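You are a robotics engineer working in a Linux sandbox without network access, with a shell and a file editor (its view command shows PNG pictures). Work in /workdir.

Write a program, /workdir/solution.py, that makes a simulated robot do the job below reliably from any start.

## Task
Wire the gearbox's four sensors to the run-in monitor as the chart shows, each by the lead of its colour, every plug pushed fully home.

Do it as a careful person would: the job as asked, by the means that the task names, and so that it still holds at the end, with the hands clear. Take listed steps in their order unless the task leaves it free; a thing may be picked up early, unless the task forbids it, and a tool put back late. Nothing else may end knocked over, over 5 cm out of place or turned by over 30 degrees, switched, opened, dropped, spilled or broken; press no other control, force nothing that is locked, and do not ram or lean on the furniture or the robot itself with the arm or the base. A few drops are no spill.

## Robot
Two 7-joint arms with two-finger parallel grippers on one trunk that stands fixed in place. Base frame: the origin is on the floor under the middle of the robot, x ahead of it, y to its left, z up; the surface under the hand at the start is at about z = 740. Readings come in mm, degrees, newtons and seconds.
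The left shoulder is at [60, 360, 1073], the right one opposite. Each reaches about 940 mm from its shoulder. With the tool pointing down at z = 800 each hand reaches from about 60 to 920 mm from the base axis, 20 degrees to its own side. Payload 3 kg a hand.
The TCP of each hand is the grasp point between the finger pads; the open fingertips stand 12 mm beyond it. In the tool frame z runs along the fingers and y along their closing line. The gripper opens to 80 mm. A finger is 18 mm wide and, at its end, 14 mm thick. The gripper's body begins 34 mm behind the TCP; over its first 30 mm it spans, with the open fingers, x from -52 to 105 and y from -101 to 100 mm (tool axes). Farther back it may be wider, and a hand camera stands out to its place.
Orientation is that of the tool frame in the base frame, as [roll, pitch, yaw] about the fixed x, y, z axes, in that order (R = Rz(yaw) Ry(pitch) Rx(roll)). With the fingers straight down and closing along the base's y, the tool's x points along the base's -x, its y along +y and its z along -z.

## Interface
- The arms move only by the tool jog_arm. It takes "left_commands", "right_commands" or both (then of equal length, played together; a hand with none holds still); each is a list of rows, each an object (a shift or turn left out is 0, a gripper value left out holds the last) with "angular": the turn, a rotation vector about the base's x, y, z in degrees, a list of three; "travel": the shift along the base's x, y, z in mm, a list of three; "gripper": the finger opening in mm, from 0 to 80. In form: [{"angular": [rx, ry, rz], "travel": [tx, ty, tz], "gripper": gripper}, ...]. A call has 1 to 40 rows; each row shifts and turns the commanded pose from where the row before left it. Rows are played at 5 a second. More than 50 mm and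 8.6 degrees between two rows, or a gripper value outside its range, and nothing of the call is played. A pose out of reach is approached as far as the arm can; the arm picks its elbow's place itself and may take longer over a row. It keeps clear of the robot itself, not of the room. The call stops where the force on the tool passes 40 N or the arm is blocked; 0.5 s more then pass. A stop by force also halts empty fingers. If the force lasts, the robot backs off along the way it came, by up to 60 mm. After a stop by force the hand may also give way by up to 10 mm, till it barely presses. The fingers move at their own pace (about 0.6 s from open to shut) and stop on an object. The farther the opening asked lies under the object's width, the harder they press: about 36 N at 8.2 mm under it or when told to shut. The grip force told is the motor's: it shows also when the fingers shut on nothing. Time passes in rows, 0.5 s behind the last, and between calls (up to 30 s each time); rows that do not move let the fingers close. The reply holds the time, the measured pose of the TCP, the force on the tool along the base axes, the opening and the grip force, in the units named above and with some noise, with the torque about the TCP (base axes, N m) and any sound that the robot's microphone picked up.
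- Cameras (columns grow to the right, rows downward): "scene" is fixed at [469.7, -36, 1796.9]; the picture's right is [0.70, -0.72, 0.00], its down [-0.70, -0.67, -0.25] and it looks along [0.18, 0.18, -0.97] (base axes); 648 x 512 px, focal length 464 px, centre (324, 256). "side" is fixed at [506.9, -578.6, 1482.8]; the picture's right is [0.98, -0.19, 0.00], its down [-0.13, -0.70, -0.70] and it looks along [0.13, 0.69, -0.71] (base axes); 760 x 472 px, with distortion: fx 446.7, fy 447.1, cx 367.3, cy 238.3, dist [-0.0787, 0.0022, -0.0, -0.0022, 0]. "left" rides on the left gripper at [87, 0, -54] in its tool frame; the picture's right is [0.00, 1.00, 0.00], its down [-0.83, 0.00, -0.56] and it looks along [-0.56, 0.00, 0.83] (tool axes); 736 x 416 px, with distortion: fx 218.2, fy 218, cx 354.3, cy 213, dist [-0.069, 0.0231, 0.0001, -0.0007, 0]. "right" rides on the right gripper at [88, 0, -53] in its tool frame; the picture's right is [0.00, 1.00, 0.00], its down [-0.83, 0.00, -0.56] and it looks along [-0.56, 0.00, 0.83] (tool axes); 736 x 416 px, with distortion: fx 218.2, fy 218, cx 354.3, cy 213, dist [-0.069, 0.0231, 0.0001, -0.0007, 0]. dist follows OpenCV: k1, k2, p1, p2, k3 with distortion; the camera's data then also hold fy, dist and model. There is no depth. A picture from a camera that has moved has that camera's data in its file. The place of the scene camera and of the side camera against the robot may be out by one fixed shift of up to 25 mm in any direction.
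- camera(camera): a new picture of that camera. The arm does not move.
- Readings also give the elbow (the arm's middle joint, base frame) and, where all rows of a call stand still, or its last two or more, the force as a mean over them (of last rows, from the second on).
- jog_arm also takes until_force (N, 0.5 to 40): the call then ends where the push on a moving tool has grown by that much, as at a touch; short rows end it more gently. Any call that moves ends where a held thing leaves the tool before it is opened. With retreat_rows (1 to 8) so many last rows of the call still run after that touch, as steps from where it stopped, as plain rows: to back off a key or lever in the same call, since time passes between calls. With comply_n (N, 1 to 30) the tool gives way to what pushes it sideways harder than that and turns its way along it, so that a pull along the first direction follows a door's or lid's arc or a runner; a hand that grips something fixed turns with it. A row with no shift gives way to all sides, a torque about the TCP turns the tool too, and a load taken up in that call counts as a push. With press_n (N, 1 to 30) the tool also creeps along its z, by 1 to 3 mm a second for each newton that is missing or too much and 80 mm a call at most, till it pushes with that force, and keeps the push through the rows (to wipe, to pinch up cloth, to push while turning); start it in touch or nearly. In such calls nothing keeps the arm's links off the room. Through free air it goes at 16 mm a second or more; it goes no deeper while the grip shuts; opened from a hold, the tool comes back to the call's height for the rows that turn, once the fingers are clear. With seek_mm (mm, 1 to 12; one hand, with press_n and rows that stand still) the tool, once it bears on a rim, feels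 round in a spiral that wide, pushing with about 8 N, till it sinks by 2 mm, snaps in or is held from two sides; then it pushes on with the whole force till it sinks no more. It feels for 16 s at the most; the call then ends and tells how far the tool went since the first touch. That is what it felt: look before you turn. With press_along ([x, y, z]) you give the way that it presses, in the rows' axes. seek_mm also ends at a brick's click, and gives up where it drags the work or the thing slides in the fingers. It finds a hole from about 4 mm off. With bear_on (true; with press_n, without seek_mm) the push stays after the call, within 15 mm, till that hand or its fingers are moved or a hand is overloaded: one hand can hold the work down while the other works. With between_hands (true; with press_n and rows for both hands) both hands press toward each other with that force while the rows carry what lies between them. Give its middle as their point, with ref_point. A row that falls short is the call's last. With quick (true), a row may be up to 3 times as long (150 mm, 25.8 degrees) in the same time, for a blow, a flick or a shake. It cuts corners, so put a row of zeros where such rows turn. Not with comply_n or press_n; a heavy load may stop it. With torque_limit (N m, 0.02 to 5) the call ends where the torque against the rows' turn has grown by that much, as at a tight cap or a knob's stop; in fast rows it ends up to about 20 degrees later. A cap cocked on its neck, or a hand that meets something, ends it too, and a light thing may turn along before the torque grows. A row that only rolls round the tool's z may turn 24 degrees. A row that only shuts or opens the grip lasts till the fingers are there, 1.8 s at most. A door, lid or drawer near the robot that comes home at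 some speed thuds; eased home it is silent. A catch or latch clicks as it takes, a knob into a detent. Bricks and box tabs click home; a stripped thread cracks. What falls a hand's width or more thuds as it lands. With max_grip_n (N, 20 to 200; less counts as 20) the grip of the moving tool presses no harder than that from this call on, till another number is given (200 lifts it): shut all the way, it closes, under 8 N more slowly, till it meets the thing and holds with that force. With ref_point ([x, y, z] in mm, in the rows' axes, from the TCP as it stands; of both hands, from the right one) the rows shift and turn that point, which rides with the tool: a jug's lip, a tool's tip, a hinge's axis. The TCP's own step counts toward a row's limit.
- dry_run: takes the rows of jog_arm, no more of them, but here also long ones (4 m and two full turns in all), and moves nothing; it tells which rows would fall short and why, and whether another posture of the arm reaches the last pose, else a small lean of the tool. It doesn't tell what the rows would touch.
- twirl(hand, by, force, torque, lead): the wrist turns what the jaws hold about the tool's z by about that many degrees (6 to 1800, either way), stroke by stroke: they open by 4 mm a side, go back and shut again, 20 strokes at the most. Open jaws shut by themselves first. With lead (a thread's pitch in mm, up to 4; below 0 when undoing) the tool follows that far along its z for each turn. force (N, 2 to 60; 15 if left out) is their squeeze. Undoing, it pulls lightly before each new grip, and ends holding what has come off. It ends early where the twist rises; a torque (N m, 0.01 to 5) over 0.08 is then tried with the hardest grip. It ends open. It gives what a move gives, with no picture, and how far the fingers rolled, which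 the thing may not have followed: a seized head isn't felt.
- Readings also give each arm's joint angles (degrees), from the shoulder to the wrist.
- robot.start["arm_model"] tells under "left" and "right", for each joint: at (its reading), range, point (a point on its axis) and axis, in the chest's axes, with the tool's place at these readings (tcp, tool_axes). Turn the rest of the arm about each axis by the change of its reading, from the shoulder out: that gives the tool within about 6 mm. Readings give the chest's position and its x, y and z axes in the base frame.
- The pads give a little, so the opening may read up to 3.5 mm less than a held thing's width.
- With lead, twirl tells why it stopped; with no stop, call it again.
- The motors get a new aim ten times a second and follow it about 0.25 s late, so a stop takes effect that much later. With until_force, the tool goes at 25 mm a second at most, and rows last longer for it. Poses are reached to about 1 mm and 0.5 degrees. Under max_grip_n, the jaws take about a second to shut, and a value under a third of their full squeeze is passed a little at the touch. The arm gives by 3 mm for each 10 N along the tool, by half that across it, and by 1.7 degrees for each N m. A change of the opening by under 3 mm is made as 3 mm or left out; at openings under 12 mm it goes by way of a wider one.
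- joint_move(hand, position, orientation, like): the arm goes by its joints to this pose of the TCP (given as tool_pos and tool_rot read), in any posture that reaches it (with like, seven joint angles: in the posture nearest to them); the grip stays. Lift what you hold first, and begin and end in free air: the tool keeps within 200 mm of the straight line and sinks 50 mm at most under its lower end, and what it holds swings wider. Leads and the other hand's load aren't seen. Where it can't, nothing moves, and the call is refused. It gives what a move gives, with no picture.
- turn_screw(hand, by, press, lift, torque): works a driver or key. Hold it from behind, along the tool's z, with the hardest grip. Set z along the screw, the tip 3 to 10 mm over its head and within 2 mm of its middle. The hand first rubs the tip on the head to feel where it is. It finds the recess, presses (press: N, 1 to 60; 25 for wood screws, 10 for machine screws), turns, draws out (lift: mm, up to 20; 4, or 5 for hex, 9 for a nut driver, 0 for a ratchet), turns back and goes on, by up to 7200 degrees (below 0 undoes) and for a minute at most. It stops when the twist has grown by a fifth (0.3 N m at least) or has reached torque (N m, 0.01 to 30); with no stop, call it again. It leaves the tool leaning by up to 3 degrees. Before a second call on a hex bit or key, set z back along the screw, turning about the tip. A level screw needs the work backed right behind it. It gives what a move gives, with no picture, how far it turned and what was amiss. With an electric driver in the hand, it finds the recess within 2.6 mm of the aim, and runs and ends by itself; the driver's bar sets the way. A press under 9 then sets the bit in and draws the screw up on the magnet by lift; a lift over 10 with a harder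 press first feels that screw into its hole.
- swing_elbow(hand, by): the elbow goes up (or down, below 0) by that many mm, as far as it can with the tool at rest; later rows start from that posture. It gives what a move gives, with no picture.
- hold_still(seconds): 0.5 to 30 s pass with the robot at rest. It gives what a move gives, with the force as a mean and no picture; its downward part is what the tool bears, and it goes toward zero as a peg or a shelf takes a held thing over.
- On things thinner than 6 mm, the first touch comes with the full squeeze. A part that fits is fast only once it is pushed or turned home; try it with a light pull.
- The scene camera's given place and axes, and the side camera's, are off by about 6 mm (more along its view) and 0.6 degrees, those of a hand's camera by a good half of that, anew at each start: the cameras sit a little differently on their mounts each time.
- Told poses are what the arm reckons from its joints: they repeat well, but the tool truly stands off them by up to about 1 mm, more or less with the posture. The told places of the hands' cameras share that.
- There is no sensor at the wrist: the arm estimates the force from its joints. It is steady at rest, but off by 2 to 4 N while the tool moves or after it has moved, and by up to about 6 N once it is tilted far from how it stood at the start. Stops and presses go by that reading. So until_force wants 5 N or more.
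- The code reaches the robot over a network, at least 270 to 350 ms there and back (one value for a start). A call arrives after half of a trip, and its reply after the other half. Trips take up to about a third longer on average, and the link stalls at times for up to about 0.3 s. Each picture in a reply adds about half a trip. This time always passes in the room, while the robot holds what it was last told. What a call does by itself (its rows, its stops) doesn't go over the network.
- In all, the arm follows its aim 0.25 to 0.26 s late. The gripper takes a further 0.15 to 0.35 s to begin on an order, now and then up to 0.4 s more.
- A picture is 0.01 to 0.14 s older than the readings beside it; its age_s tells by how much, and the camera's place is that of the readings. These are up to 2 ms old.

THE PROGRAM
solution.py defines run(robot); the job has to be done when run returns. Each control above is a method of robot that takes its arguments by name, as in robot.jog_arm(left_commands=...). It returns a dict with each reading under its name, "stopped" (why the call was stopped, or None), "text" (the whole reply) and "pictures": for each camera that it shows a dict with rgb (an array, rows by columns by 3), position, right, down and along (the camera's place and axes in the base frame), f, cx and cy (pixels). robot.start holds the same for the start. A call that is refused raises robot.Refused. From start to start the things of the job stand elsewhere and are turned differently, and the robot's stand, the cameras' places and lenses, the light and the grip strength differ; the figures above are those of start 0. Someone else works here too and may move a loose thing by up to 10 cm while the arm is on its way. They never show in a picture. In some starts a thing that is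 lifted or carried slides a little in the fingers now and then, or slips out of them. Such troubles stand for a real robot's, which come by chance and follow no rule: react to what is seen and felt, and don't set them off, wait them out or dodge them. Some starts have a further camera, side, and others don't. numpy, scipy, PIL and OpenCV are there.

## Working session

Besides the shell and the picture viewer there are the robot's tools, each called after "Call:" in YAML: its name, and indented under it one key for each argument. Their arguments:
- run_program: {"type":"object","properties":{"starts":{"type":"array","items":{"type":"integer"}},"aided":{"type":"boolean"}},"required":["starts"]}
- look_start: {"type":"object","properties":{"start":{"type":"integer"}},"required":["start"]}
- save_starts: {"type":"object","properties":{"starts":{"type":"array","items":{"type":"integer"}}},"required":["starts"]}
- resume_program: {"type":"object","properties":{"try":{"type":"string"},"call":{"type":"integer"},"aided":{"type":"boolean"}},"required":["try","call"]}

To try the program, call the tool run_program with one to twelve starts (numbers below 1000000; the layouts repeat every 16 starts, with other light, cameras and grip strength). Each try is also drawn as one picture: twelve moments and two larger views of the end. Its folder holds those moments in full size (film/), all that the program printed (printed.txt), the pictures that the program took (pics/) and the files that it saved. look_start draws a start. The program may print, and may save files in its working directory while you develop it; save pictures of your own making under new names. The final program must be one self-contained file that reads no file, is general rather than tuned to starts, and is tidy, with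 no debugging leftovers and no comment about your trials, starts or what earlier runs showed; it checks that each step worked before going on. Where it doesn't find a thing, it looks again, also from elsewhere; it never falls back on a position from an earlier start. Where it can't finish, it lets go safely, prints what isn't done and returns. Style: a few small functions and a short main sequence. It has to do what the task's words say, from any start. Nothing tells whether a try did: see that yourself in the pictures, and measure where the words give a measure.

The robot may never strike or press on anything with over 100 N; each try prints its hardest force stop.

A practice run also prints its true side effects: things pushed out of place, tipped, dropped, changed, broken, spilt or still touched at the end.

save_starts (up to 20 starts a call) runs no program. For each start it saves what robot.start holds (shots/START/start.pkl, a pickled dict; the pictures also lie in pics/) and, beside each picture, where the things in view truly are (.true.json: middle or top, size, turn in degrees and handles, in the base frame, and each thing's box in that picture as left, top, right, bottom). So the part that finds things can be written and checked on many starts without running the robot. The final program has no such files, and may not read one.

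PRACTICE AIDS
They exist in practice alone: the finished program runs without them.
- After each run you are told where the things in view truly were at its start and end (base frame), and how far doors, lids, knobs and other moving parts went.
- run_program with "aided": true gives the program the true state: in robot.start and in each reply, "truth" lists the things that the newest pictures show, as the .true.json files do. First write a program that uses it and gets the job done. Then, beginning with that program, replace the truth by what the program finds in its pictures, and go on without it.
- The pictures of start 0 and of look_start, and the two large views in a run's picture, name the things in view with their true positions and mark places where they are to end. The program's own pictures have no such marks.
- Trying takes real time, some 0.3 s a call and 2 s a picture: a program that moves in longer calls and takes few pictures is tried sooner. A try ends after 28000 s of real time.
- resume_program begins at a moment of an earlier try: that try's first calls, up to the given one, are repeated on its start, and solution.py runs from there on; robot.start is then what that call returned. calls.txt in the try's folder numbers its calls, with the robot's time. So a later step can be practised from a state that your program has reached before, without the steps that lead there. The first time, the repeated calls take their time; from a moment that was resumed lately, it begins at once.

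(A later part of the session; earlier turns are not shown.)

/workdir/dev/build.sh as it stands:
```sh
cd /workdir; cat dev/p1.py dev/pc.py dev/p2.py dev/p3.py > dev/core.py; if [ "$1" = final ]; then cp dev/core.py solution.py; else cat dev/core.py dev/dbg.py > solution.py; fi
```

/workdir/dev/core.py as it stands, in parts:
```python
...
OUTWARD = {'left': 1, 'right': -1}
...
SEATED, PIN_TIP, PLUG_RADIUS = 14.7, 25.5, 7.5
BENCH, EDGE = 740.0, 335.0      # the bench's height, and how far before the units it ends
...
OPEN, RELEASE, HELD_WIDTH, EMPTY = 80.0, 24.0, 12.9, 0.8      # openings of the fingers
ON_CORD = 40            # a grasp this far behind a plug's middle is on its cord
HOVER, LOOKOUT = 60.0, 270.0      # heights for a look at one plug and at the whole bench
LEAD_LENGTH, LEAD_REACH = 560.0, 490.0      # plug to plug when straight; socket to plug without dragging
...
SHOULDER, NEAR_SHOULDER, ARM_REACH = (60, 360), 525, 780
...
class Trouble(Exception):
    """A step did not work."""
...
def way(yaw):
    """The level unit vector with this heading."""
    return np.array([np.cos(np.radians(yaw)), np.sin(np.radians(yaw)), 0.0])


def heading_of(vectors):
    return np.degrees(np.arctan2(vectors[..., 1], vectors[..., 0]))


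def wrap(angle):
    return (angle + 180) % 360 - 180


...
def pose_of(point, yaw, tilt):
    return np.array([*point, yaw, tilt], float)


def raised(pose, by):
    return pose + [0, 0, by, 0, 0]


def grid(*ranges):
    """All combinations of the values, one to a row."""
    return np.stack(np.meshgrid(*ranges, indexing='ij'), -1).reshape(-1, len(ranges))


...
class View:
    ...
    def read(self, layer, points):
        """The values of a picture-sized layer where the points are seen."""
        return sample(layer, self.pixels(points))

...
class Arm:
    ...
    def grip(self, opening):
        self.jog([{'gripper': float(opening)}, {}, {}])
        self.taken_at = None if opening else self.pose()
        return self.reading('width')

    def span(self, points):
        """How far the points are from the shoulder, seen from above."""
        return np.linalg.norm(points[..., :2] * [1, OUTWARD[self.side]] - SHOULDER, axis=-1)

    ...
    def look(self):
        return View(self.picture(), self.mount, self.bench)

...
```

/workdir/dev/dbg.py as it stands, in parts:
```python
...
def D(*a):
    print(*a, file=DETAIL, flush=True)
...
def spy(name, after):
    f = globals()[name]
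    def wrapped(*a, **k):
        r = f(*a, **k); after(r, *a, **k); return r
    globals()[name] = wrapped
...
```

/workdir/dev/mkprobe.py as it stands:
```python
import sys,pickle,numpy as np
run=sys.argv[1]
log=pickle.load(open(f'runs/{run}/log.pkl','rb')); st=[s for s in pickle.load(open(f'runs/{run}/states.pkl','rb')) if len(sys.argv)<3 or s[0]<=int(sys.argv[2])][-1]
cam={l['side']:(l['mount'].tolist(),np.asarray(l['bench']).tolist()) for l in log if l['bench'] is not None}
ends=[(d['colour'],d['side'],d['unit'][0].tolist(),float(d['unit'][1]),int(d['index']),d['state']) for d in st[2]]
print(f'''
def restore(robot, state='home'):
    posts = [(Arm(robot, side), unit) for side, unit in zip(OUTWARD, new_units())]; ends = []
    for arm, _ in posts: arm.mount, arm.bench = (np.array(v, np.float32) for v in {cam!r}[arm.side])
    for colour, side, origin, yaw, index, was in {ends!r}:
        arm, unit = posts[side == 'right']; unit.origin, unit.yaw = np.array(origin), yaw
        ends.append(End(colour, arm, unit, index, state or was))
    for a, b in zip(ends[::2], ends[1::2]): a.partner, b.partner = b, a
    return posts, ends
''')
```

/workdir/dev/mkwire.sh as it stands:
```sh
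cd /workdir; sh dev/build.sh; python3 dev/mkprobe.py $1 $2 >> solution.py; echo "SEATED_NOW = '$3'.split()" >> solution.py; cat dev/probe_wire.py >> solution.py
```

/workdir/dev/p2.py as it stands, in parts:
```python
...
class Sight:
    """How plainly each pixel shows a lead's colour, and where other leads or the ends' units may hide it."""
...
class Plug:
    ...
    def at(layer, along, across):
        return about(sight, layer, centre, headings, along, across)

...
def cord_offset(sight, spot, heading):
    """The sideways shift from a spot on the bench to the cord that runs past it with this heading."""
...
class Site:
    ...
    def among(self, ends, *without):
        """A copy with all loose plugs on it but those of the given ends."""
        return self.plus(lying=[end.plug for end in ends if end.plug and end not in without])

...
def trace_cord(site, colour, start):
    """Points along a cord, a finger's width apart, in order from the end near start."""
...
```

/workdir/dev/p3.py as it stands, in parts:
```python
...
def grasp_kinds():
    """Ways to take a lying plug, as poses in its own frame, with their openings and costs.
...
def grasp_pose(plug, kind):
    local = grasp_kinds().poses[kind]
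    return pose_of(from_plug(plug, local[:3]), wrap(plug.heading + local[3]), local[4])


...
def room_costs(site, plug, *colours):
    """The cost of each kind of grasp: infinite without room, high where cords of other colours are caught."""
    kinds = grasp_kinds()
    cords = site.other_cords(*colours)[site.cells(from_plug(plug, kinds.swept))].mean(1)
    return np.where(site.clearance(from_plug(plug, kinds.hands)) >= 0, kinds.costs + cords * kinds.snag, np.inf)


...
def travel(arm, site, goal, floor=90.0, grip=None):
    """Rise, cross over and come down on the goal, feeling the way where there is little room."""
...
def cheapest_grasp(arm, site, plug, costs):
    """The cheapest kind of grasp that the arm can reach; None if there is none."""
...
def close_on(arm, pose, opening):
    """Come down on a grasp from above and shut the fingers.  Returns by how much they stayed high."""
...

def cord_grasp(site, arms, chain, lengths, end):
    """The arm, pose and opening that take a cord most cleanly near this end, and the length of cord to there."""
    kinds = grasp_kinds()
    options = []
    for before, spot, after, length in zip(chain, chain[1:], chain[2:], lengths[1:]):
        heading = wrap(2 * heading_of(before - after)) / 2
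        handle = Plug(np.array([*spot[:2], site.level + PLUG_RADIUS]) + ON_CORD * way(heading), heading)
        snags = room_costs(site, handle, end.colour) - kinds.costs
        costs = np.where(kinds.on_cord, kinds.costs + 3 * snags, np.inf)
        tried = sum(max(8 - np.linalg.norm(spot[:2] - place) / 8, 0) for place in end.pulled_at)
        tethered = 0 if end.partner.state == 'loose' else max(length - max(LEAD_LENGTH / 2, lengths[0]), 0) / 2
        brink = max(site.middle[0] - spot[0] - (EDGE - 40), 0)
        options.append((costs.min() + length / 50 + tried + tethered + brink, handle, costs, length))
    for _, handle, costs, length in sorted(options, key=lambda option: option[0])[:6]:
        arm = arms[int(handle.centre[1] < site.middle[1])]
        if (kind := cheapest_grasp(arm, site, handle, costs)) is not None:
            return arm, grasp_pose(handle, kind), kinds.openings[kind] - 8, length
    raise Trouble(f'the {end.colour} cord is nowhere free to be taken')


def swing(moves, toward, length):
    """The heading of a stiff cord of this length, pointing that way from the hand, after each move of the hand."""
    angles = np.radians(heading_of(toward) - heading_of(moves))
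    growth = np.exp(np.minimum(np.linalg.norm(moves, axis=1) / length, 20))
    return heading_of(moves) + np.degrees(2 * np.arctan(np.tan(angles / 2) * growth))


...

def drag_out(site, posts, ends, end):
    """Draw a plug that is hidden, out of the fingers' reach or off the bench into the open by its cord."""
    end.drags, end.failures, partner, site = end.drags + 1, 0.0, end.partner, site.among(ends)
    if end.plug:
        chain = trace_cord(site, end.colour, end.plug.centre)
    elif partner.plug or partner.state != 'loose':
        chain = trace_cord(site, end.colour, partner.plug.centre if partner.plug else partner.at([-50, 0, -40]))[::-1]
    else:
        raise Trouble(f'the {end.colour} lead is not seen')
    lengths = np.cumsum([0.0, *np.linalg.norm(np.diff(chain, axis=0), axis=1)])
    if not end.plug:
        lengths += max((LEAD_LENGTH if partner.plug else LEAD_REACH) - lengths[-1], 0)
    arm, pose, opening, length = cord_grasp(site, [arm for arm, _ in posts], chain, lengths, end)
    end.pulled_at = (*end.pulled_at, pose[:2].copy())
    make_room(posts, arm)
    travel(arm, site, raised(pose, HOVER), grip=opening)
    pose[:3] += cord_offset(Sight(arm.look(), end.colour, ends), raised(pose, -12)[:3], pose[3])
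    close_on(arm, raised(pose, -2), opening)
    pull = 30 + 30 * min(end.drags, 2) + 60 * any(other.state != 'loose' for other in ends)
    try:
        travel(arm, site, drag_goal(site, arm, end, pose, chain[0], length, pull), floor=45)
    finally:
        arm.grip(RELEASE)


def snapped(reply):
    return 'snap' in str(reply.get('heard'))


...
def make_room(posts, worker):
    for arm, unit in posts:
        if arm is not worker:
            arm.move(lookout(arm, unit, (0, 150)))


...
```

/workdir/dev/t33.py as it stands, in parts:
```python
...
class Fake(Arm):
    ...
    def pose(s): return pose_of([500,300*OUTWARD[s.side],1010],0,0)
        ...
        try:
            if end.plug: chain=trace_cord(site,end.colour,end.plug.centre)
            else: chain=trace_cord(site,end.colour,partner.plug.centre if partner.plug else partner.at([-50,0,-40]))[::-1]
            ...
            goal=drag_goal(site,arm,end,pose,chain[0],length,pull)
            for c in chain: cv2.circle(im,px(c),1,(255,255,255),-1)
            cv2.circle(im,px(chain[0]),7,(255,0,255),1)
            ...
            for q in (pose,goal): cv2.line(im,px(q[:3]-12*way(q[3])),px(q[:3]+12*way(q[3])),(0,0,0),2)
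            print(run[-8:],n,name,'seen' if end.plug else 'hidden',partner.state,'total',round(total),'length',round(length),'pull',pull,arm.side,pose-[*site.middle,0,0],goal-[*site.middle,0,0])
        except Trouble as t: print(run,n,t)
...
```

View /workdir/v/a.png

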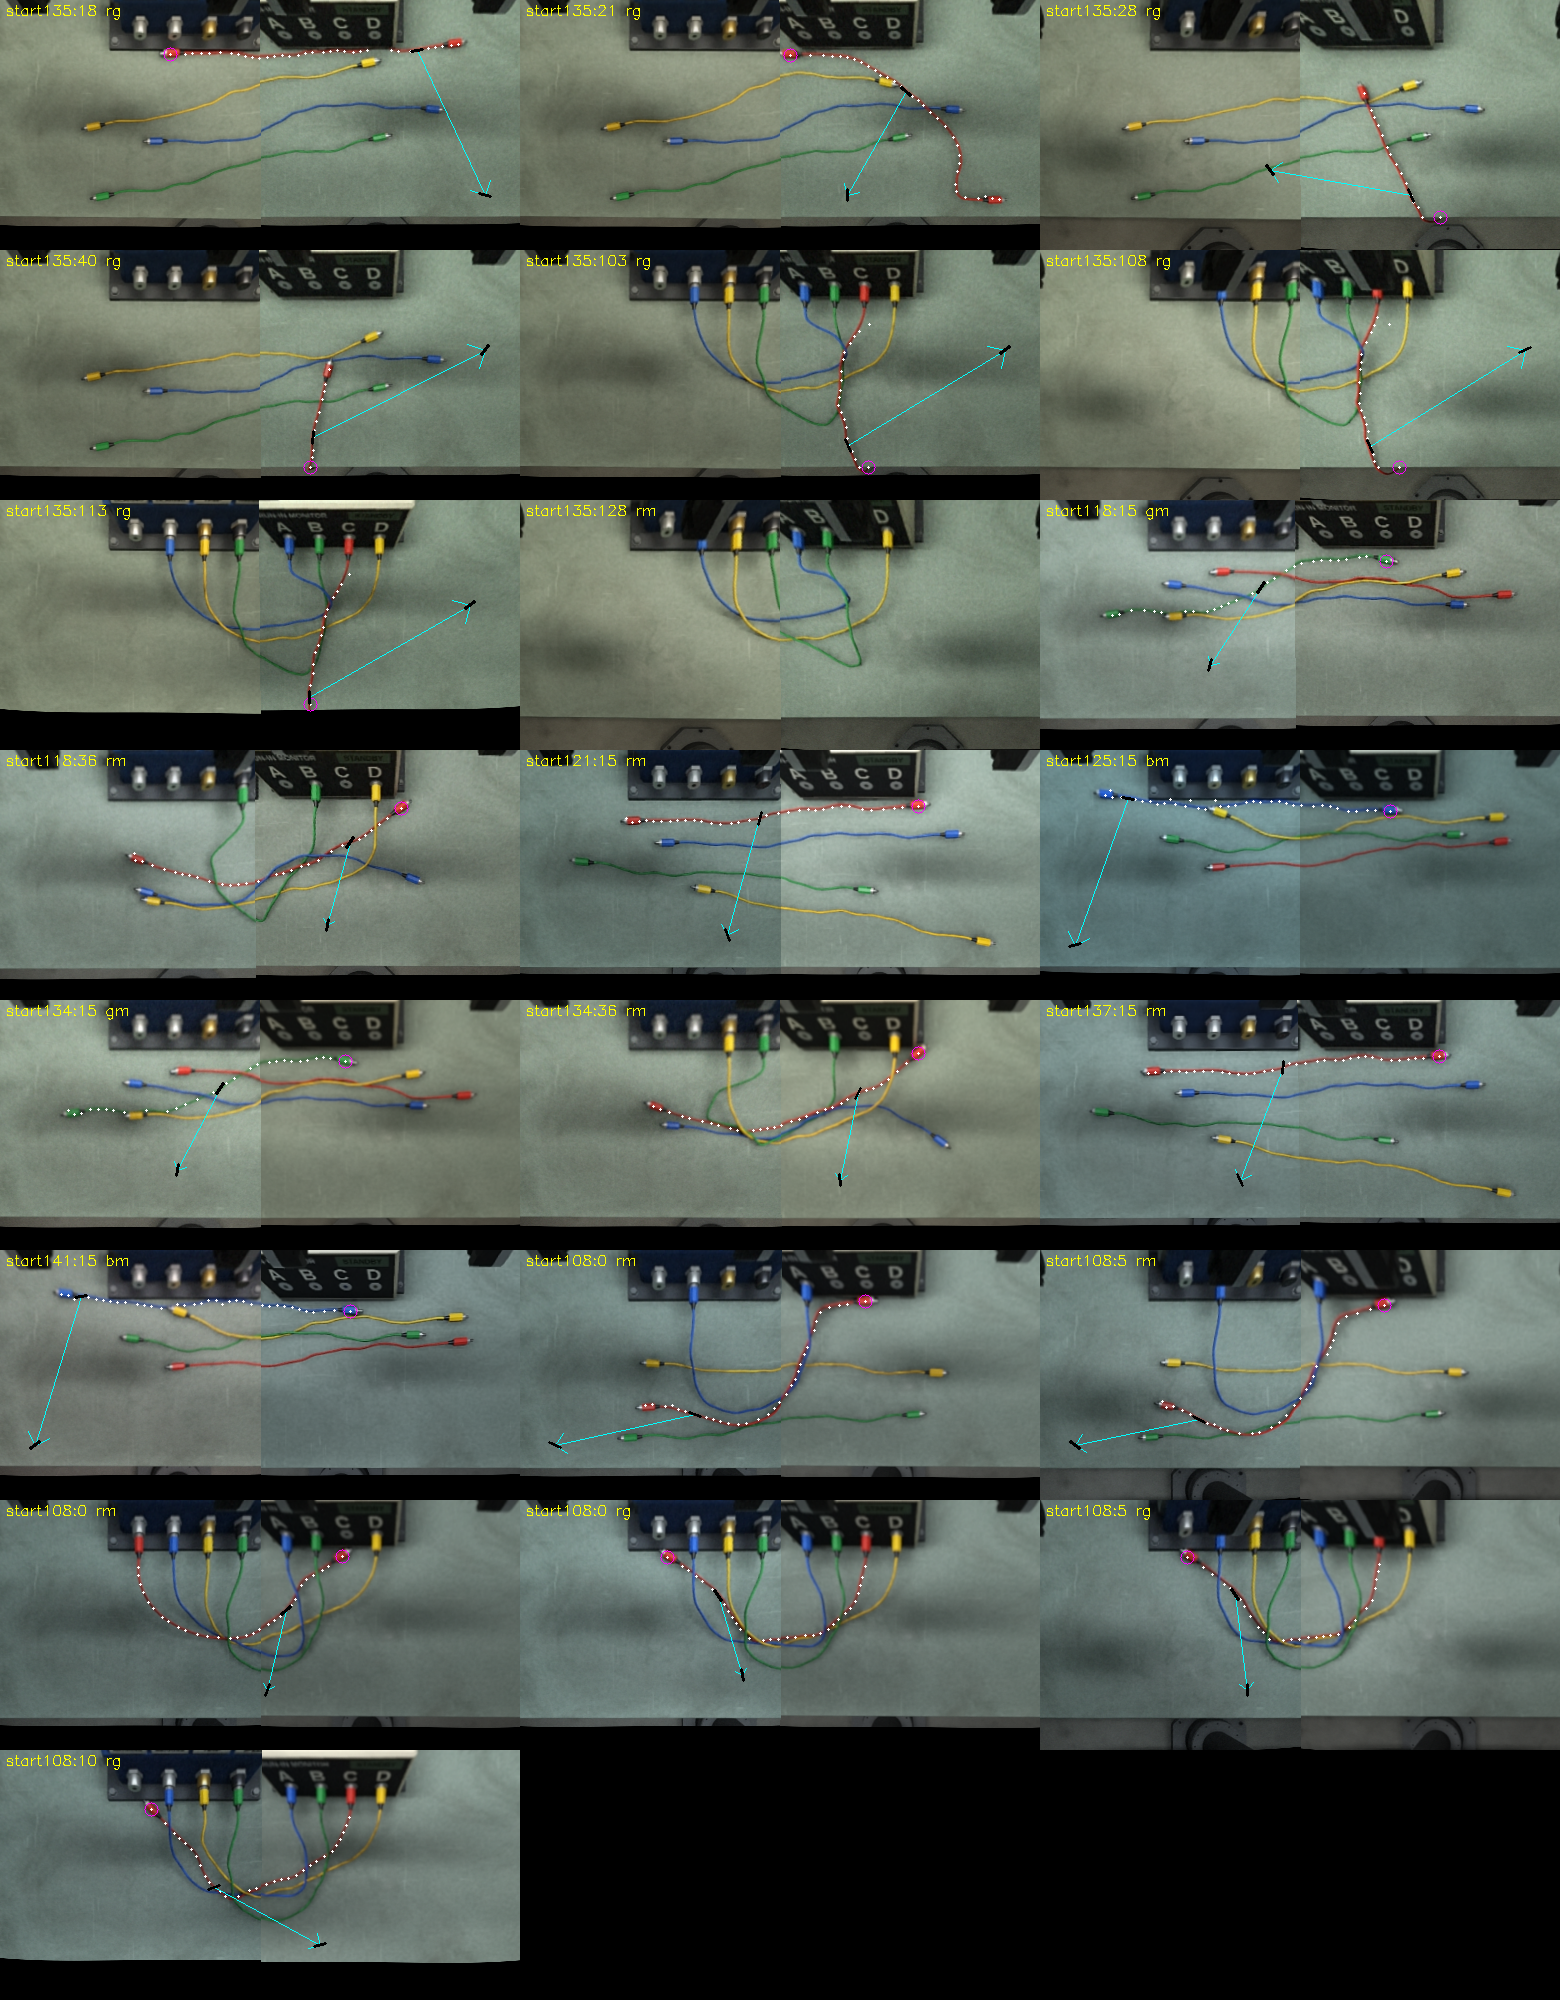

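```bash
cd /workdir; python3 - <<'E'
p=open('dev/p3.py').read()
a=p.index('def swing('); b=p.index('def drag_out')
p=p[:a]+'''def towed(moves, toward, length):
    """Where a stiff cord that points that way from the hand ends, seen from the hand after each of these moves."""
    angles = np.radians(heading_of(toward) - heading_of(moves))
    growth = np.exp(np.minimum(np.linalg.norm(moves, axis=1) / length, 20))
    angles = np.radians(heading_of(moves)) + 2 * np.arctan(np.tan(angles / 2) * growth)
    return length * np.c_[np.cos(angles), np.sin(angles), 0 * angles]


def astray(site, end, places, nearest, farthest):
    """How far places for this end's plug are too near the units, too near the bench's edge or out of its arm's reach."""
    before = site.middle[0] - places[:, 0]
    return np.maximum([nearest - before, 3 * (before - farthest), end.arm.span(places) + 60 - ARM_REACH], 0).sum(0)


def drag_goal(site, arm, end, pose, point, length, pull):
    """Where to take a cord so that the plug at or beyond the point comes clear, and the other stays safe."""
    spots = site.middle + grid(np.arange(45 - EDGE, -99, 10), OUTWARD[arm.side] * np.arange(-150, 451, 15), [0])
    moves, partner = (spots - pose[:3]) * [1, 1, 0], end.partner
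    cords = towed(moves, point - pose[:3], length)
    costs = np.linalg.norm(moves, axis=1) / 10 + 5 * np.maximum(arm.span(spots) - ARM_REACH, 0)
    costs += np.maximum(length + pull - np.linalg.norm(spots - point, axis=1), 0)
    costs += astray(site, end, spots + cords, min(site.middle[0] - point[0] + pull, 200), EDGE - 65)
    if partner.plug:
        tail = partner.plug.centre - pose[:3]
        costs += astray(site, partner, spots + towed(moves, tail, np.linalg.norm(tail)), 60, EDGE - 30)
    elif partner.state != 'loose':
        costs += np.maximum(np.linalg.norm(spots - partner.at([-80, 0, -40]), axis=1) + length - LEAD_REACH, 0)
    best = costs.argmin()
    turn = wrap(heading_of(cords[best]) - heading_of(point - pose[:3]))
    return pose_of([*spots[best, :2], pose[2] + 14], np.clip(pose[3] + turn, -100, 100), pose[4])


'''+p[b:]
p=p.replace('''        options.append((costs.min() + length / 50 + tried + tethered + brink, handle, costs, length))
    for _, handle, costs, length in sorted(options, key=lambda option: option[0])[:6]:
        arm = arms[int(handle.centre[1] < site.middle[1])]
''','''        arm = arms[int(spot[1] < site.middle[1])]
        options.append((costs.min() + length / 50 + tried + tethered + brink, arm, handle, costs, length))
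    for _, arm, handle, costs, length in sorted(options, key=lambda option: option[0])[:6]:
''')
open('dev/p3.py','w').write(p)
E
sh dev/build.sh; python3 dev/t33.py 046_start135:0:1:2:4:5:6:7 045_start118 045_start121 045_start125 046_start134 046_start137 046_start141 041_start108 042_start108 044_start108; head -5 runs/046_start135/calls.txt; grep -n -E ' (203\.|296\.|134\.|1344\.|1345\.)' runs/046_start135/calls.txt | head -20
```

```text
start135 18 rg seen loose total 580 length 497 pull 60 right [  -1.  -314.    15.2   99.5   20. ] [-290.  -450.    29.2   71.2   20. ]
start135 21 rg seen loose total 586 length 251 pull 90 right [ -83.  -252.    15.2   47.7   20. ] [-290.  -135.    29.2   -3.1   20. ]
start135 28 rg hidden loose total 312 length 335 pull 90 right [-291.  -222.    15.2   20.2   20. ] [-290.    90.    29.2   42.2   20. ]
start135 40 rg hidden loose total 201 length 420 pull 90 right [-275.  -106.    15.2   -2.9   20. ] [-100.  -450.    29.2  -35.6   20. ]
start135 103 rg hidden in total 335 length 222 pull 150 right [-291.  -136.    15.2   21.    20. ] [-100.  -450.    29.2  -53.8   20. ]
start135 108 rg hidden in total 387 length 191 pull 150 right [-293.  -140.    15.2   20.6   20. ] [-100.  -450.    29.2  -66.8   20. ]
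start135 113 rg hidden in total 279 length 225 pull 150 right [-295.   -98.    15.2    0.    20. ] [-110.  -420.    29.2  -53.4   20. ]
start118 15 gm seen loose total 576 length 266 pull 60 left [-75.   78.   15.2 -33.7  20. ] [-290.    75.    29.2    4.9   20. ]
start118 36 rm seen loose total 593 length 124 pull 120 right [ -85.  -180.    15.7  -40.6   30. ] [-250.  -135.    29.7  -10.2   30. ]
start121 15 rm seen loose total 592 length 321 pull 60 left [-37.   40.   15.2 -13.6  20. ] [-270.   105.    29.2   19.9   20. ]
start125 15 bm seen loose total 625 length 564 pull 60 left [  3.  344.   15.2 -98.1  20. ] [-290.   450.    29.2  -71.3   20. ]
start134 15 gm seen loose total 586 length 268 pull 60 left [-77.   80.   15.2 -35.3  20. ] [-290.    75.    29.2    3.    20. ]
start134 36 rm seen loose total 578 length 146 pull 120 right [ -87.  -156.    15.2  -24.7   20. ] [-260.  -120.    29.2    6.1   20. ]
start137 15 rm seen loose total 590 length 317 pull 60 left [-35.   34.   15.2  -7.6  20. ] [-260.   120.    29.2   24.3   20. ]
start141 15 bm seen loose total 595 length 551 pull 60 left [  7.  358.   15.2 -81.9  20. ] [-290.   450.    29.2  -53.8   20. ]
start108 0 rm seen loose total 584 length 479 pull 120 left [-229.   170.    15.2   74.1   20. ] [-290.   450.    29.2   64.7   20. ]
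start108 5 rm seen loose total 593 length 506 pull 150 left [-239.   202.    15.2   62.1   20. ] [-290.   450.    29.2   54.3   20. ]
start108 0 rm seen in total 549 length 162 pull 120 right [-121.   -52.    15.2  -45.    20. ] [-280.   -15.    29.2  -24.1   20. ]
start108 0 rg seen in total 545 length 126 pull 120 left [-91.  124.   15.7  38.7  30. ] [-250.    75.    29.7   12.8   30. ]
start108 5 rg seen in total 543 length 120 pull 150 left [-89.  130.   15.7  32.3  30. ] [-280.   105.    29.7   -2.6   30. ]
start108 10 rg seen in total 544 length 202 pull 150 left [-175.    92.    15.2  110.7   20. ] [-290.  -120.    29.2  100.    20. ]
1 2.9 s jog_arm
2 3.2 s camera
3 5.2 s jog_arm
4 5.5 s camera
5 7.3 s jog_arm
69:69 134.2 s camera
70:70 134.7 s camera
90:90 203.9 s joint_move
134:134 296.2 s joint_move
135:135 296.5 s camera
136:136 296.9 s camera
636:636 1344.9 s joint_move
637:637 1345.2 s camera
638:638 1345.7 s camera
```

View /workdir/v/a.png

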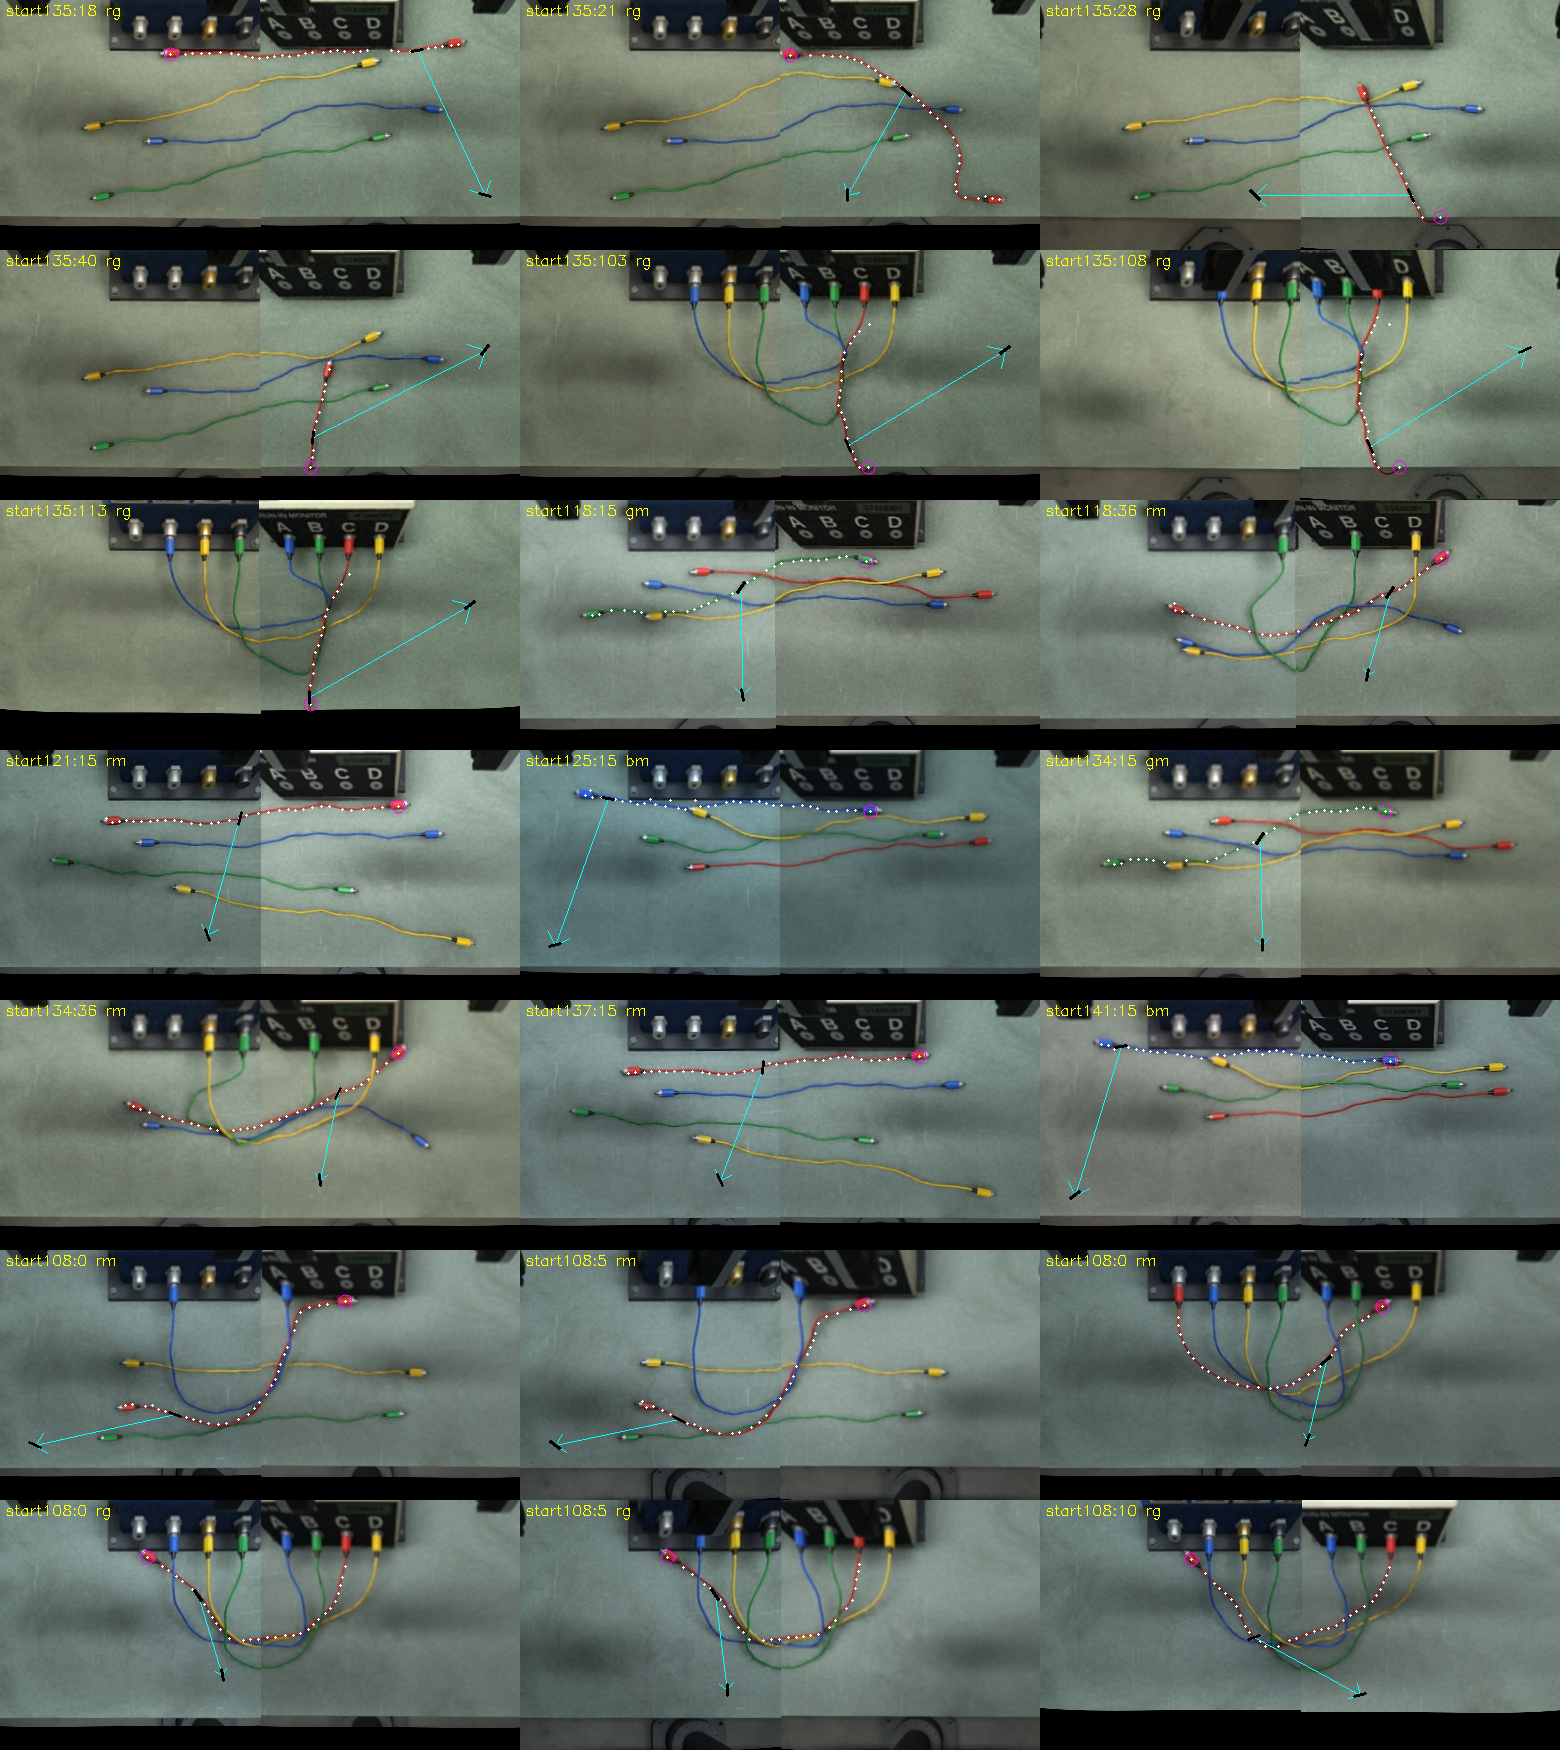

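```bash
cd /workdir; python3 - <<'E'
p=open('dev/p3.py').read()
a=p.index('def cord_grasp('); b=p.index('def snapped')
p=p[:a]+'''def cord_of(site, end):
    """Points along the cord from this end on, and the length of cord from its plug to each."""
    partner = end.partner
    if end.plug:
        chain = trace_cord(site, end.colour, end.plug.centre)
    elif partner.plug or partner.state != 'loose':
        chain = trace_cord(site, end.colour, partner.plug.centre if partner.plug else partner.at([-50, 0, -40]))[::-1]
    else:
        raise Trouble(f'the {end.colour} lead is not seen')
    lengths = np.cumsum([0.0, *np.linalg.norm(np.diff(chain, axis=0), axis=1)])
    unseen = 0 if end.plug else max((LEAD_LENGTH if partner.plug else LEAD_REACH) - lengths[-1], 0)
    return chain, lengths + unseen


def cord_handles(site, end, chain, lengths):
    """Places to take a cord by, as plugs that would have their cord there, with the costs of the grasps; best first."""
    kinds = grasp_kinds()
    options = []
    for before, spot, after, length in zip(chain, chain[1:], chain[2:], lengths[1:]):
        heading = wrap(2 * heading_of(before - after)) / 2
        handle = Plug(np.array([*spot[:2], site.level + PLUG_RADIUS]) + ON_CORD * way(heading), heading)
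        snags = room_costs(site, handle, end.colour) - kinds.costs
        costs = np.where(kinds.on_cord, kinds.costs + 3 * snags, np.inf)
        tried = sum(max(8 - np.linalg.norm(spot[:2] - place) / 8, 0) for place in end.pulled_at)
        tethered = 0 if end.partner.state == 'loose' else max(length - max(LEAD_LENGTH / 2, lengths[0]), 0) / 2
        brink = max(site.middle[0] - spot[0] - (EDGE - 40), 0)
        options.append((costs.min() + length / 50 + tried + tethered + brink, handle, costs, spot, length))
    return [option[1:] for option in sorted(options, key=lambda option: option[0])]


def towed(moves, toward, length):
    """Where a stiff cord that points that way from the hand ends, seen from the hand after each of these moves."""
    angles = np.radians(heading_of(toward) - heading_of(moves))
    growth = np.exp(np.minimum(np.linalg.norm(moves, axis=1) / length, 20))
    angles = np.radians(heading_of(moves)) + 2 * np.arctan(np.tan(angles / 2) * growth)
    return length * np.c_[np.cos(angles), np.sin(angles), 0 * angles]


def astray(site, end, places, nearest, farthest):
    """By how much places for this end's plug are too near the units or the bench's edge, or too far for its arm."""
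    before = site.middle[0] - places[:, 0]
    return np.maximum([nearest - before, 3 * (before - farthest), (end.arm.span(places) - ARM_REACH) / 2], 0).sum(0)


def best_pull(site, arm, end, spot, point, length, pull):
    """How the arm best moves a spot of the cord, so that the plug at or beyond the point comes clear by pull mm.

    The other plug has to stay on the bench or in its socket.  Returns the cost and the change of the hand's pose.
    """
    goals = site.middle + grid(np.arange(45 - EDGE, -99, 10), OUTWARD[arm.side] * np.arange(-150, 451, 15), [0])
    moves, partner = (goals - spot) * [1, 1, 0], end.partner
    cords = towed(moves, point - spot, length)
    costs = np.linalg.norm(moves, axis=1) / 10 + 5 * np.maximum(arm.span(goals) - ARM_REACH, 0)
    costs += np.maximum(length + pull - np.linalg.norm(goals - point, axis=1), 0)
    costs += astray(site, end, goals + cords, min(site.middle[0] - point[0] + pull, 200), EDGE - 65)
    if partner.plug:
        tail = partner.plug.centre - spot
        costs += astray(site, partner, goals + towed(moves, tail, np.linalg.norm(tail)), 60, EDGE - 30)
    elif partner.state != 'loose':
        costs += np.maximum(np.linalg.norm(goals - partner.at([-80, 0, -40]), axis=1) + length - LEAD_REACH, 0)
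    best = costs.argmin()
    crossing = max((site.middle[1] - spot[1]) * OUTWARD[arm.side], 0) / 4
    return costs[best] + crossing, pose_of(moves[best], wrap(heading_of(cords[best]) - heading_of(point - spot)), 0)


def plan_drag(site, arms, ends, end):
    """The arm that takes this end's cord, its pose and opening for that, and the pose it draws the cord to."""
    chain, lengths = cord_of(site, end)
    pull = 30 + 30 * min(end.drags, 2) + 60 * any(other.state != 'loose' for other in ends)
    for handle, costs, spot, length in cord_handles(site, end, chain, lengths)[:6]:
        pulls = {arm: best_pull(site, arm, end, spot, chain[0], length, pull)
                 for arm in arms if arm.span(spot) < ARM_REACH + 20}
        for arm in sorted(pulls, key=lambda arm: pulls[arm][0]):
            if (kind := cheapest_grasp(arm, site, handle, costs)) is not None:
                pose = grasp_pose(handle, kind)
                goal = raised(pose + pulls[arm][1], 14)
                goal[3] = np.clip(goal[3], -100, 100)
                return arm, pose, grasp_kinds().openings[kind] - 8, goal
    raise Trouble(f'the {end.colour} cord is nowhere free to be taken')


def drag_out(site, posts, ends, end):
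    """Draw a plug that is hidden, out of the fingers' reach or off the bench into the open by its cord."""
    end.drags, end.failures, site = end.drags + 1, 0.0, site.among(ends)
    arm, pose, opening, goal = plan_drag(site, [arm for arm, _ in posts], ends, end)
    end.pulled_at = (*end.pulled_at, pose[:2].copy())
    make_room(posts, arm)
    travel(arm, site, raised(pose, HOVER), grip=opening)
    pose[:3] += cord_offset(Sight(arm.look(), end.colour, ends), raised(pose, -12)[:3], pose[3])
    close_on(arm, raised(pose, -2), opening)
    try:
        travel(arm, site, goal, floor=45)
    finally:
        arm.grip(RELEASE)


'''+p[b:]
open('dev/p3.py','w').write(p)
d=open('dev/dbg.py').read()
import re
d=re.sub(r"spy\('cord_grasp'.*\n","spy('plan_drag', lambda r, *a: D('   cord', r[0].side, r[1], r[3]))\n",d)
open('dev/dbg.py','w').write(d)
t=open('dev/t33.py').read()
a=t.index("            if end.plug: chain"); b=t.index("            for c in chain")
t=t[:a]+"            chain,lengths=cord_of(site,end); arm,pose,opening,goal=plan_drag(site,arms,ends,end)\n"+t[b:]
t=t.replace("'total',round(total),'length',round(length),'pull',pull,","")
open('dev/t33.py','w').write(t)
E
sh dev/build.sh; python3 dev/t33.py 046_start135:0:1:2:4:5:6:7 045_start118 045_start121 045_start125 046_start134 046_start137 046_start141 041_start108 042_start108 044_start108
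```

```text
start135 18 rg seen loose right [  -1.  -314.    15.2   99.5   20. ] [-290.  -450.    29.2   71.2   20. ]
start135 21 rg seen loose right [ -83.  -252.    15.2   47.7   20. ] [-290.  -135.    29.2   -3.1   20. ]
start135 28 rg hidden loose left [-291.  -222.    15.2   20.2   20. ] [-130.   210.    29.2   32.7   20. ]
start135 40 rg hidden loose left [-275.  -106.    15.2   -2.9   20. ] [-100.   450.    29.2   52.5   20. ]
start135 103 rg hidden in left [-291.  -136.    15.2   21.    20. ] [-100.    90.    29.2   26.6   20. ]
start135 108 rg hidden in right [-293.  -140.    15.2   20.6   20. ] [-100.  -450.    29.2  -66.8   20. ]
start135 113 rg hidden in right [-295.   -98.    15.2    0.    20. ] [-110.  -420.    29.2  -53.4   20. ]
start118 15 gm seen loose left [-75.   78.   15.2 -33.7  20. ] [-230.   180.    29.2  -12.2   20. ]
start118 36 rm seen loose right [ -85.  -180.    15.7  -40.6   30. ] [-250.  -135.    29.7  -10.2   30. ]
start121 15 rm seen loose left [-37.   40.   15.2 -13.6  20. ] [-270.   105.    29.2   19.9   20. ]
start125 15 bm seen loose left [  3.  344.   15.2 -98.1  20. ] [-290.   450.    29.2  -71.3   20. ]
start134 15 gm seen loose left [-77.   80.   15.2 -35.3  20. ] [-240.   165.    29.2  -11.5   20. ]
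start134 36 rm seen loose right [ -87.  -156.    15.2  -24.7   20. ] [-260.  -120.    29.2    6.1   20. ]
start137 15 rm seen loose left [-35.   34.   15.2  -7.6  20. ] [-260.   120.    29.2   24.3   20. ]
start141 15 bm seen loose left [  7.  358.   15.2 -81.9  20. ] [-290.   450.    29.2  -53.8   20. ]
start108 0 rm seen loose left [-229.   170.    15.2   74.1   20. ] [-290.   450.    29.2   64.7   20. ]
start108 5 rm seen loose left [-239.   202.    15.2   62.1   20. ] [-290.   450.    29.2   54.3   20. ]
start108 0 rm seen in right [-121.   -52.    15.2  -45.    20. ] [-280.   -15.    29.2  -24.1   20. ]
start108 0 rg seen in left [-91.  124.   15.7  38.7  30. ] [-250.    75.    29.7   12.8   30. ]
start108 5 rg seen in left [-89.  130.   15.7  32.3  30. ] [-280.   105.    29.7   -2.6   30. ]
start108 10 rg seen in left [-175.    92.    15.2  110.7   20. ] [-290.  -120.    29.2  100.    20. ]
```

View /workdir/v/a.png

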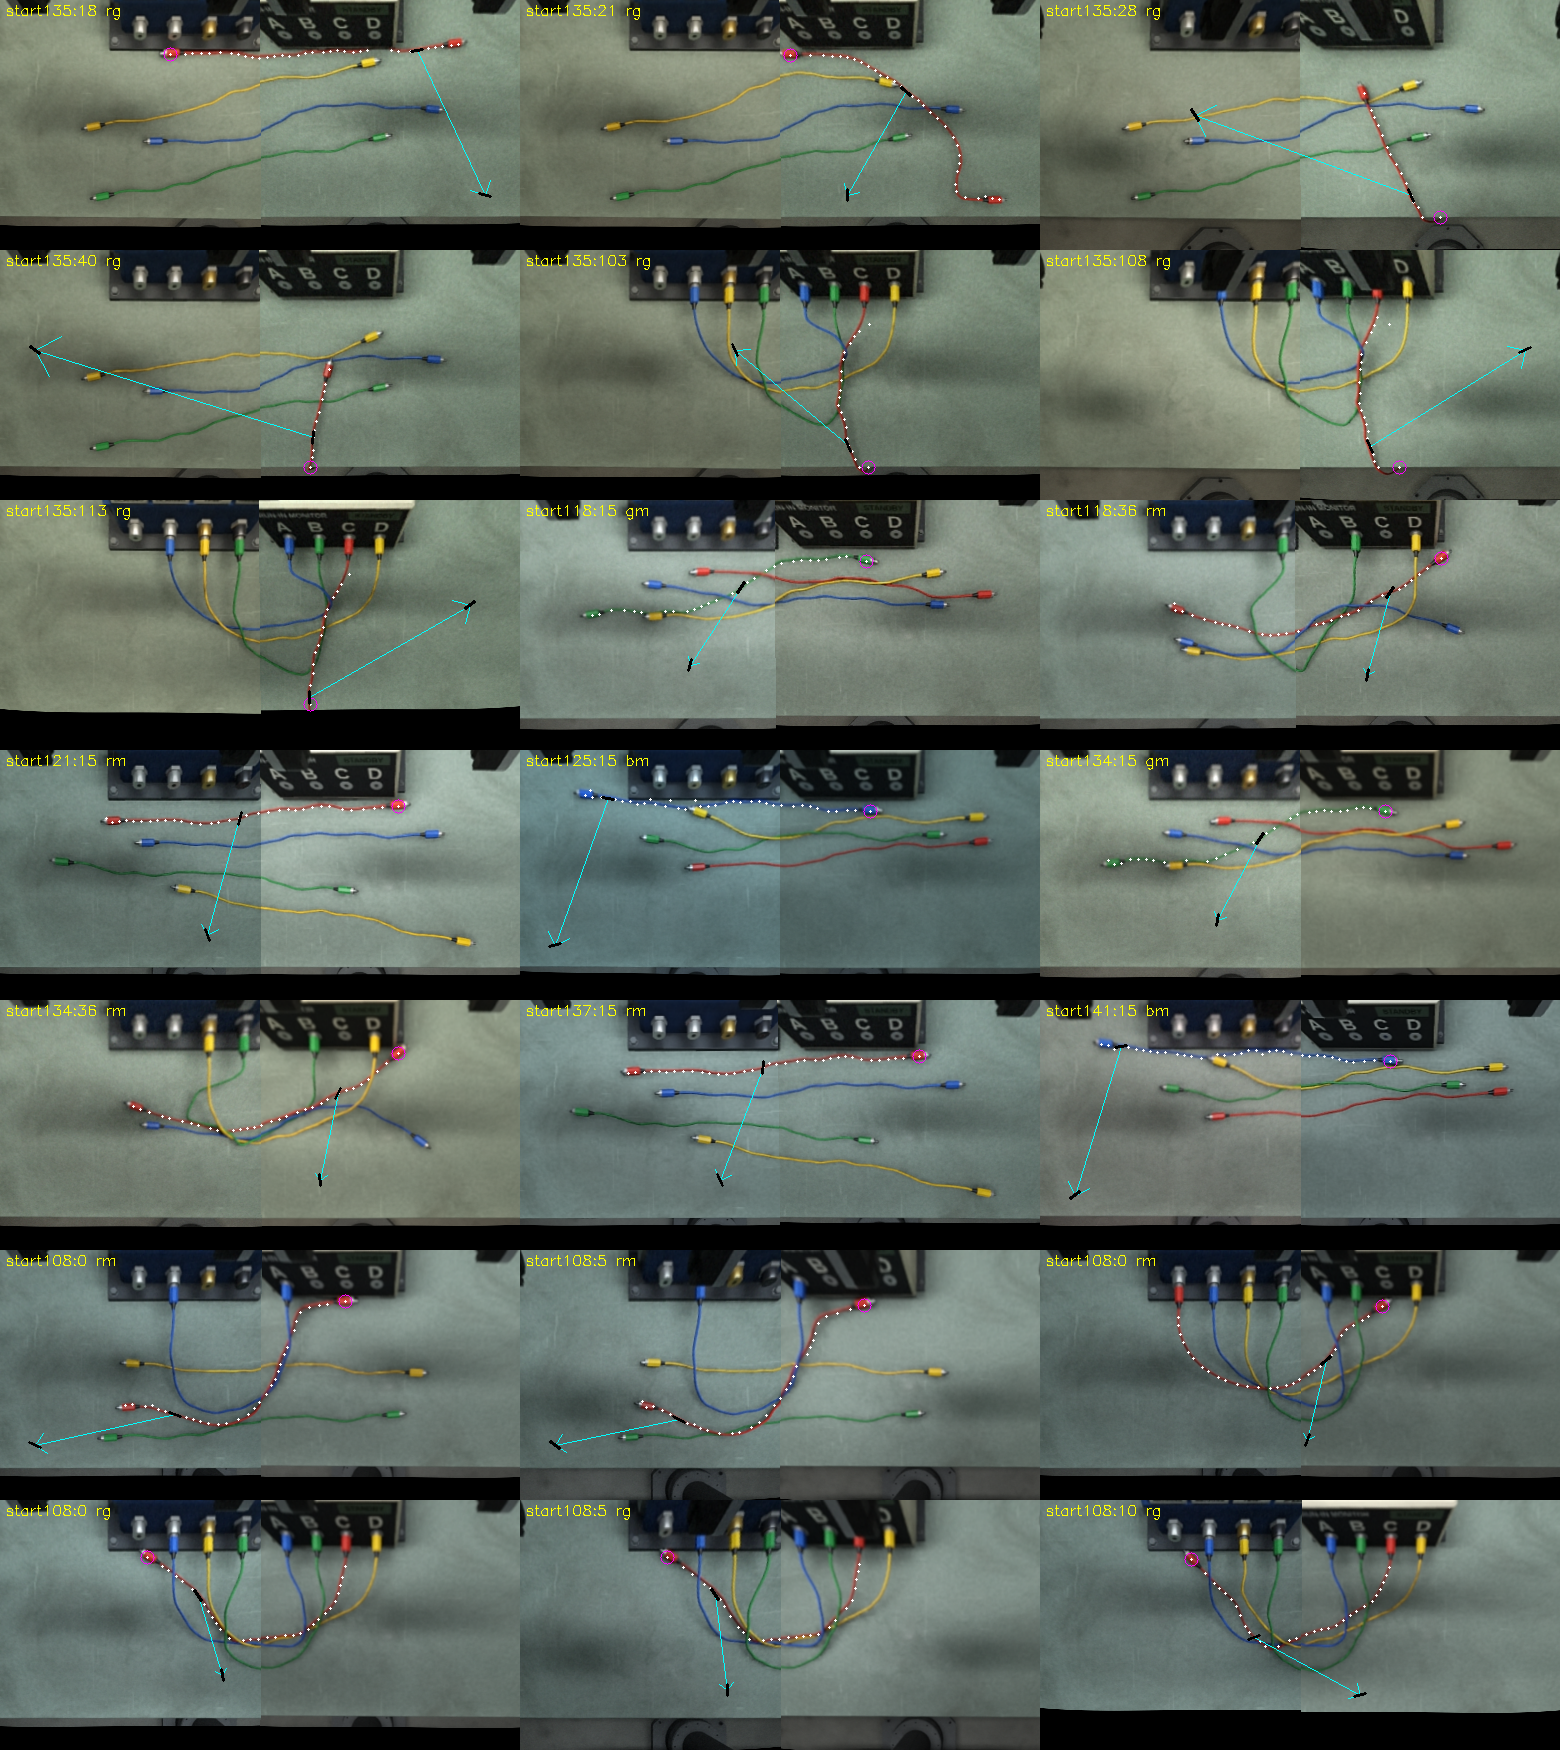

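```bash
cd /workdir; sh dev/mkwire.sh 046_start135 28 ""; tail -25 solution.py | cut -c1-200
```

```text
def run(robot):
    try: _run(robot)
    finally:
        pickle.dump(LOG, open('log.pkl', 'wb')); pickle.dump(STATES, open('states.pkl', 'wb')); print(' '.join(STEPS))

def restore(robot, state='home'):
    posts = [(Arm(robot, side), unit) for side, unit in zip(OUTWARD, new_units())]; ends = []
    for arm, _ in posts: arm.mount, arm.bench = (np.array(v, np.float32) for v in {'left': ([-4.530101836952936, -1.4010495385071484, -5.867092537539076, -0.002516030475923978], [99.0, 105.0, 89.0]), 
    for colour, side, origin, yaw, index, was in [('red', 'left', [783.8876803833168, 347.3930736073704, 740.0365781869313], -0.41121459150984085, 0, 'loose'), ('red', 'right', [784.8679263837711, 39.
        arm, unit = posts[side == 'right']; unit.origin, unit.yaw = np.array(origin), yaw
        ends.append(End(colour, arm, unit, index, state or was))
    for a, b in zip(ends[::2], ends[1::2]): a.partner, b.partner = b, a
    return posts, ends

SEATED_NOW = ''.split()
def _run(robot):
    global ROUNDS
    posts, ends = restore(robot, None)
    for end in ends:
        if nm(end) in SEATED_NOW: end.state = 'in'
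    global press_all
    def press_all(*a): raise SystemExit
    ROUNDS = 14
    try: wire(posts, ends)
    except SystemExit: print('ALL IN')
```

Call:
resume_program:
  try: "046_start135"
  call: 134

```text
start 135: the program ran to its end; ended at 882 s after 312 calls; force stops 0; side effects: mw red lead a on the floor; mw red lead b on the floor; picture: runs/047_start135/film.png
truly, at the start (base frame, mm): red lead middle [774.0, 85.0, 743.0]; red plug middle [752.0, 369.0, 747.0], turned 5.0 degrees; red plug middle [795.0, -199.0, 747.0], turned 5.0 degrees; blue lead middle [683.0, 98.0, 743.0]; blue plug middle [725.0, 376.0, 747.0], turned -10.0 degrees; blue plug middle [663.0, -185.0, 747.0], turned -5.0 degrees; yellow lead middle [694.0, 253.0, 743.0]; yellow plug middle [632.0, 530.0, 747.0], turned 13.0 degrees; yellow plug middle [757.0, -25.0, 747.0], turned 13.0 degrees; green lead middle [552.0, 232.0, 743.0]; green plug middle [495.0, 511.0, 747.0], turned 12.0 degrees; green plug middle [610.0, -46.0, 747.0], turned 12.0 degrees
truly, at the end (base frame, mm): red lead middle [343.0, -168.0, 6.0]; red plug middle [91.0, -227.0, 7.0], turned -60.0 degrees; red plug middle [470.0, -267.0, 7.0], turned -63.0 degrees; blue lead middle [615.0, 129.0, 743.0]; blue plug middle [598.0, 403.0, 747.0], turned -14.0 degrees; blue plug middle [665.0, -148.0, 747.0], turned 1.0 degrees; yellow lead middle [625.0, 243.0, 743.0]; yellow plug middle [632.0, 523.0, 747.0], turned -6.0 degrees; yellow plug middle [704.0, -24.0, 747.0], turned 32.0 degrees; green lead middle [585.0, 245.0, 753.0]; green plug middle [495.0, 508.0, 747.0], turned 12.0 degrees; green plug middle [770.0, 66.0, 786.0], turned 89.0 degrees
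T rg:drag T rm:drag T rg:drag T rm:drag T rg:drag T rm:drag T rg:drag T rm:drag T rg:drag T rm:drag T gm
```

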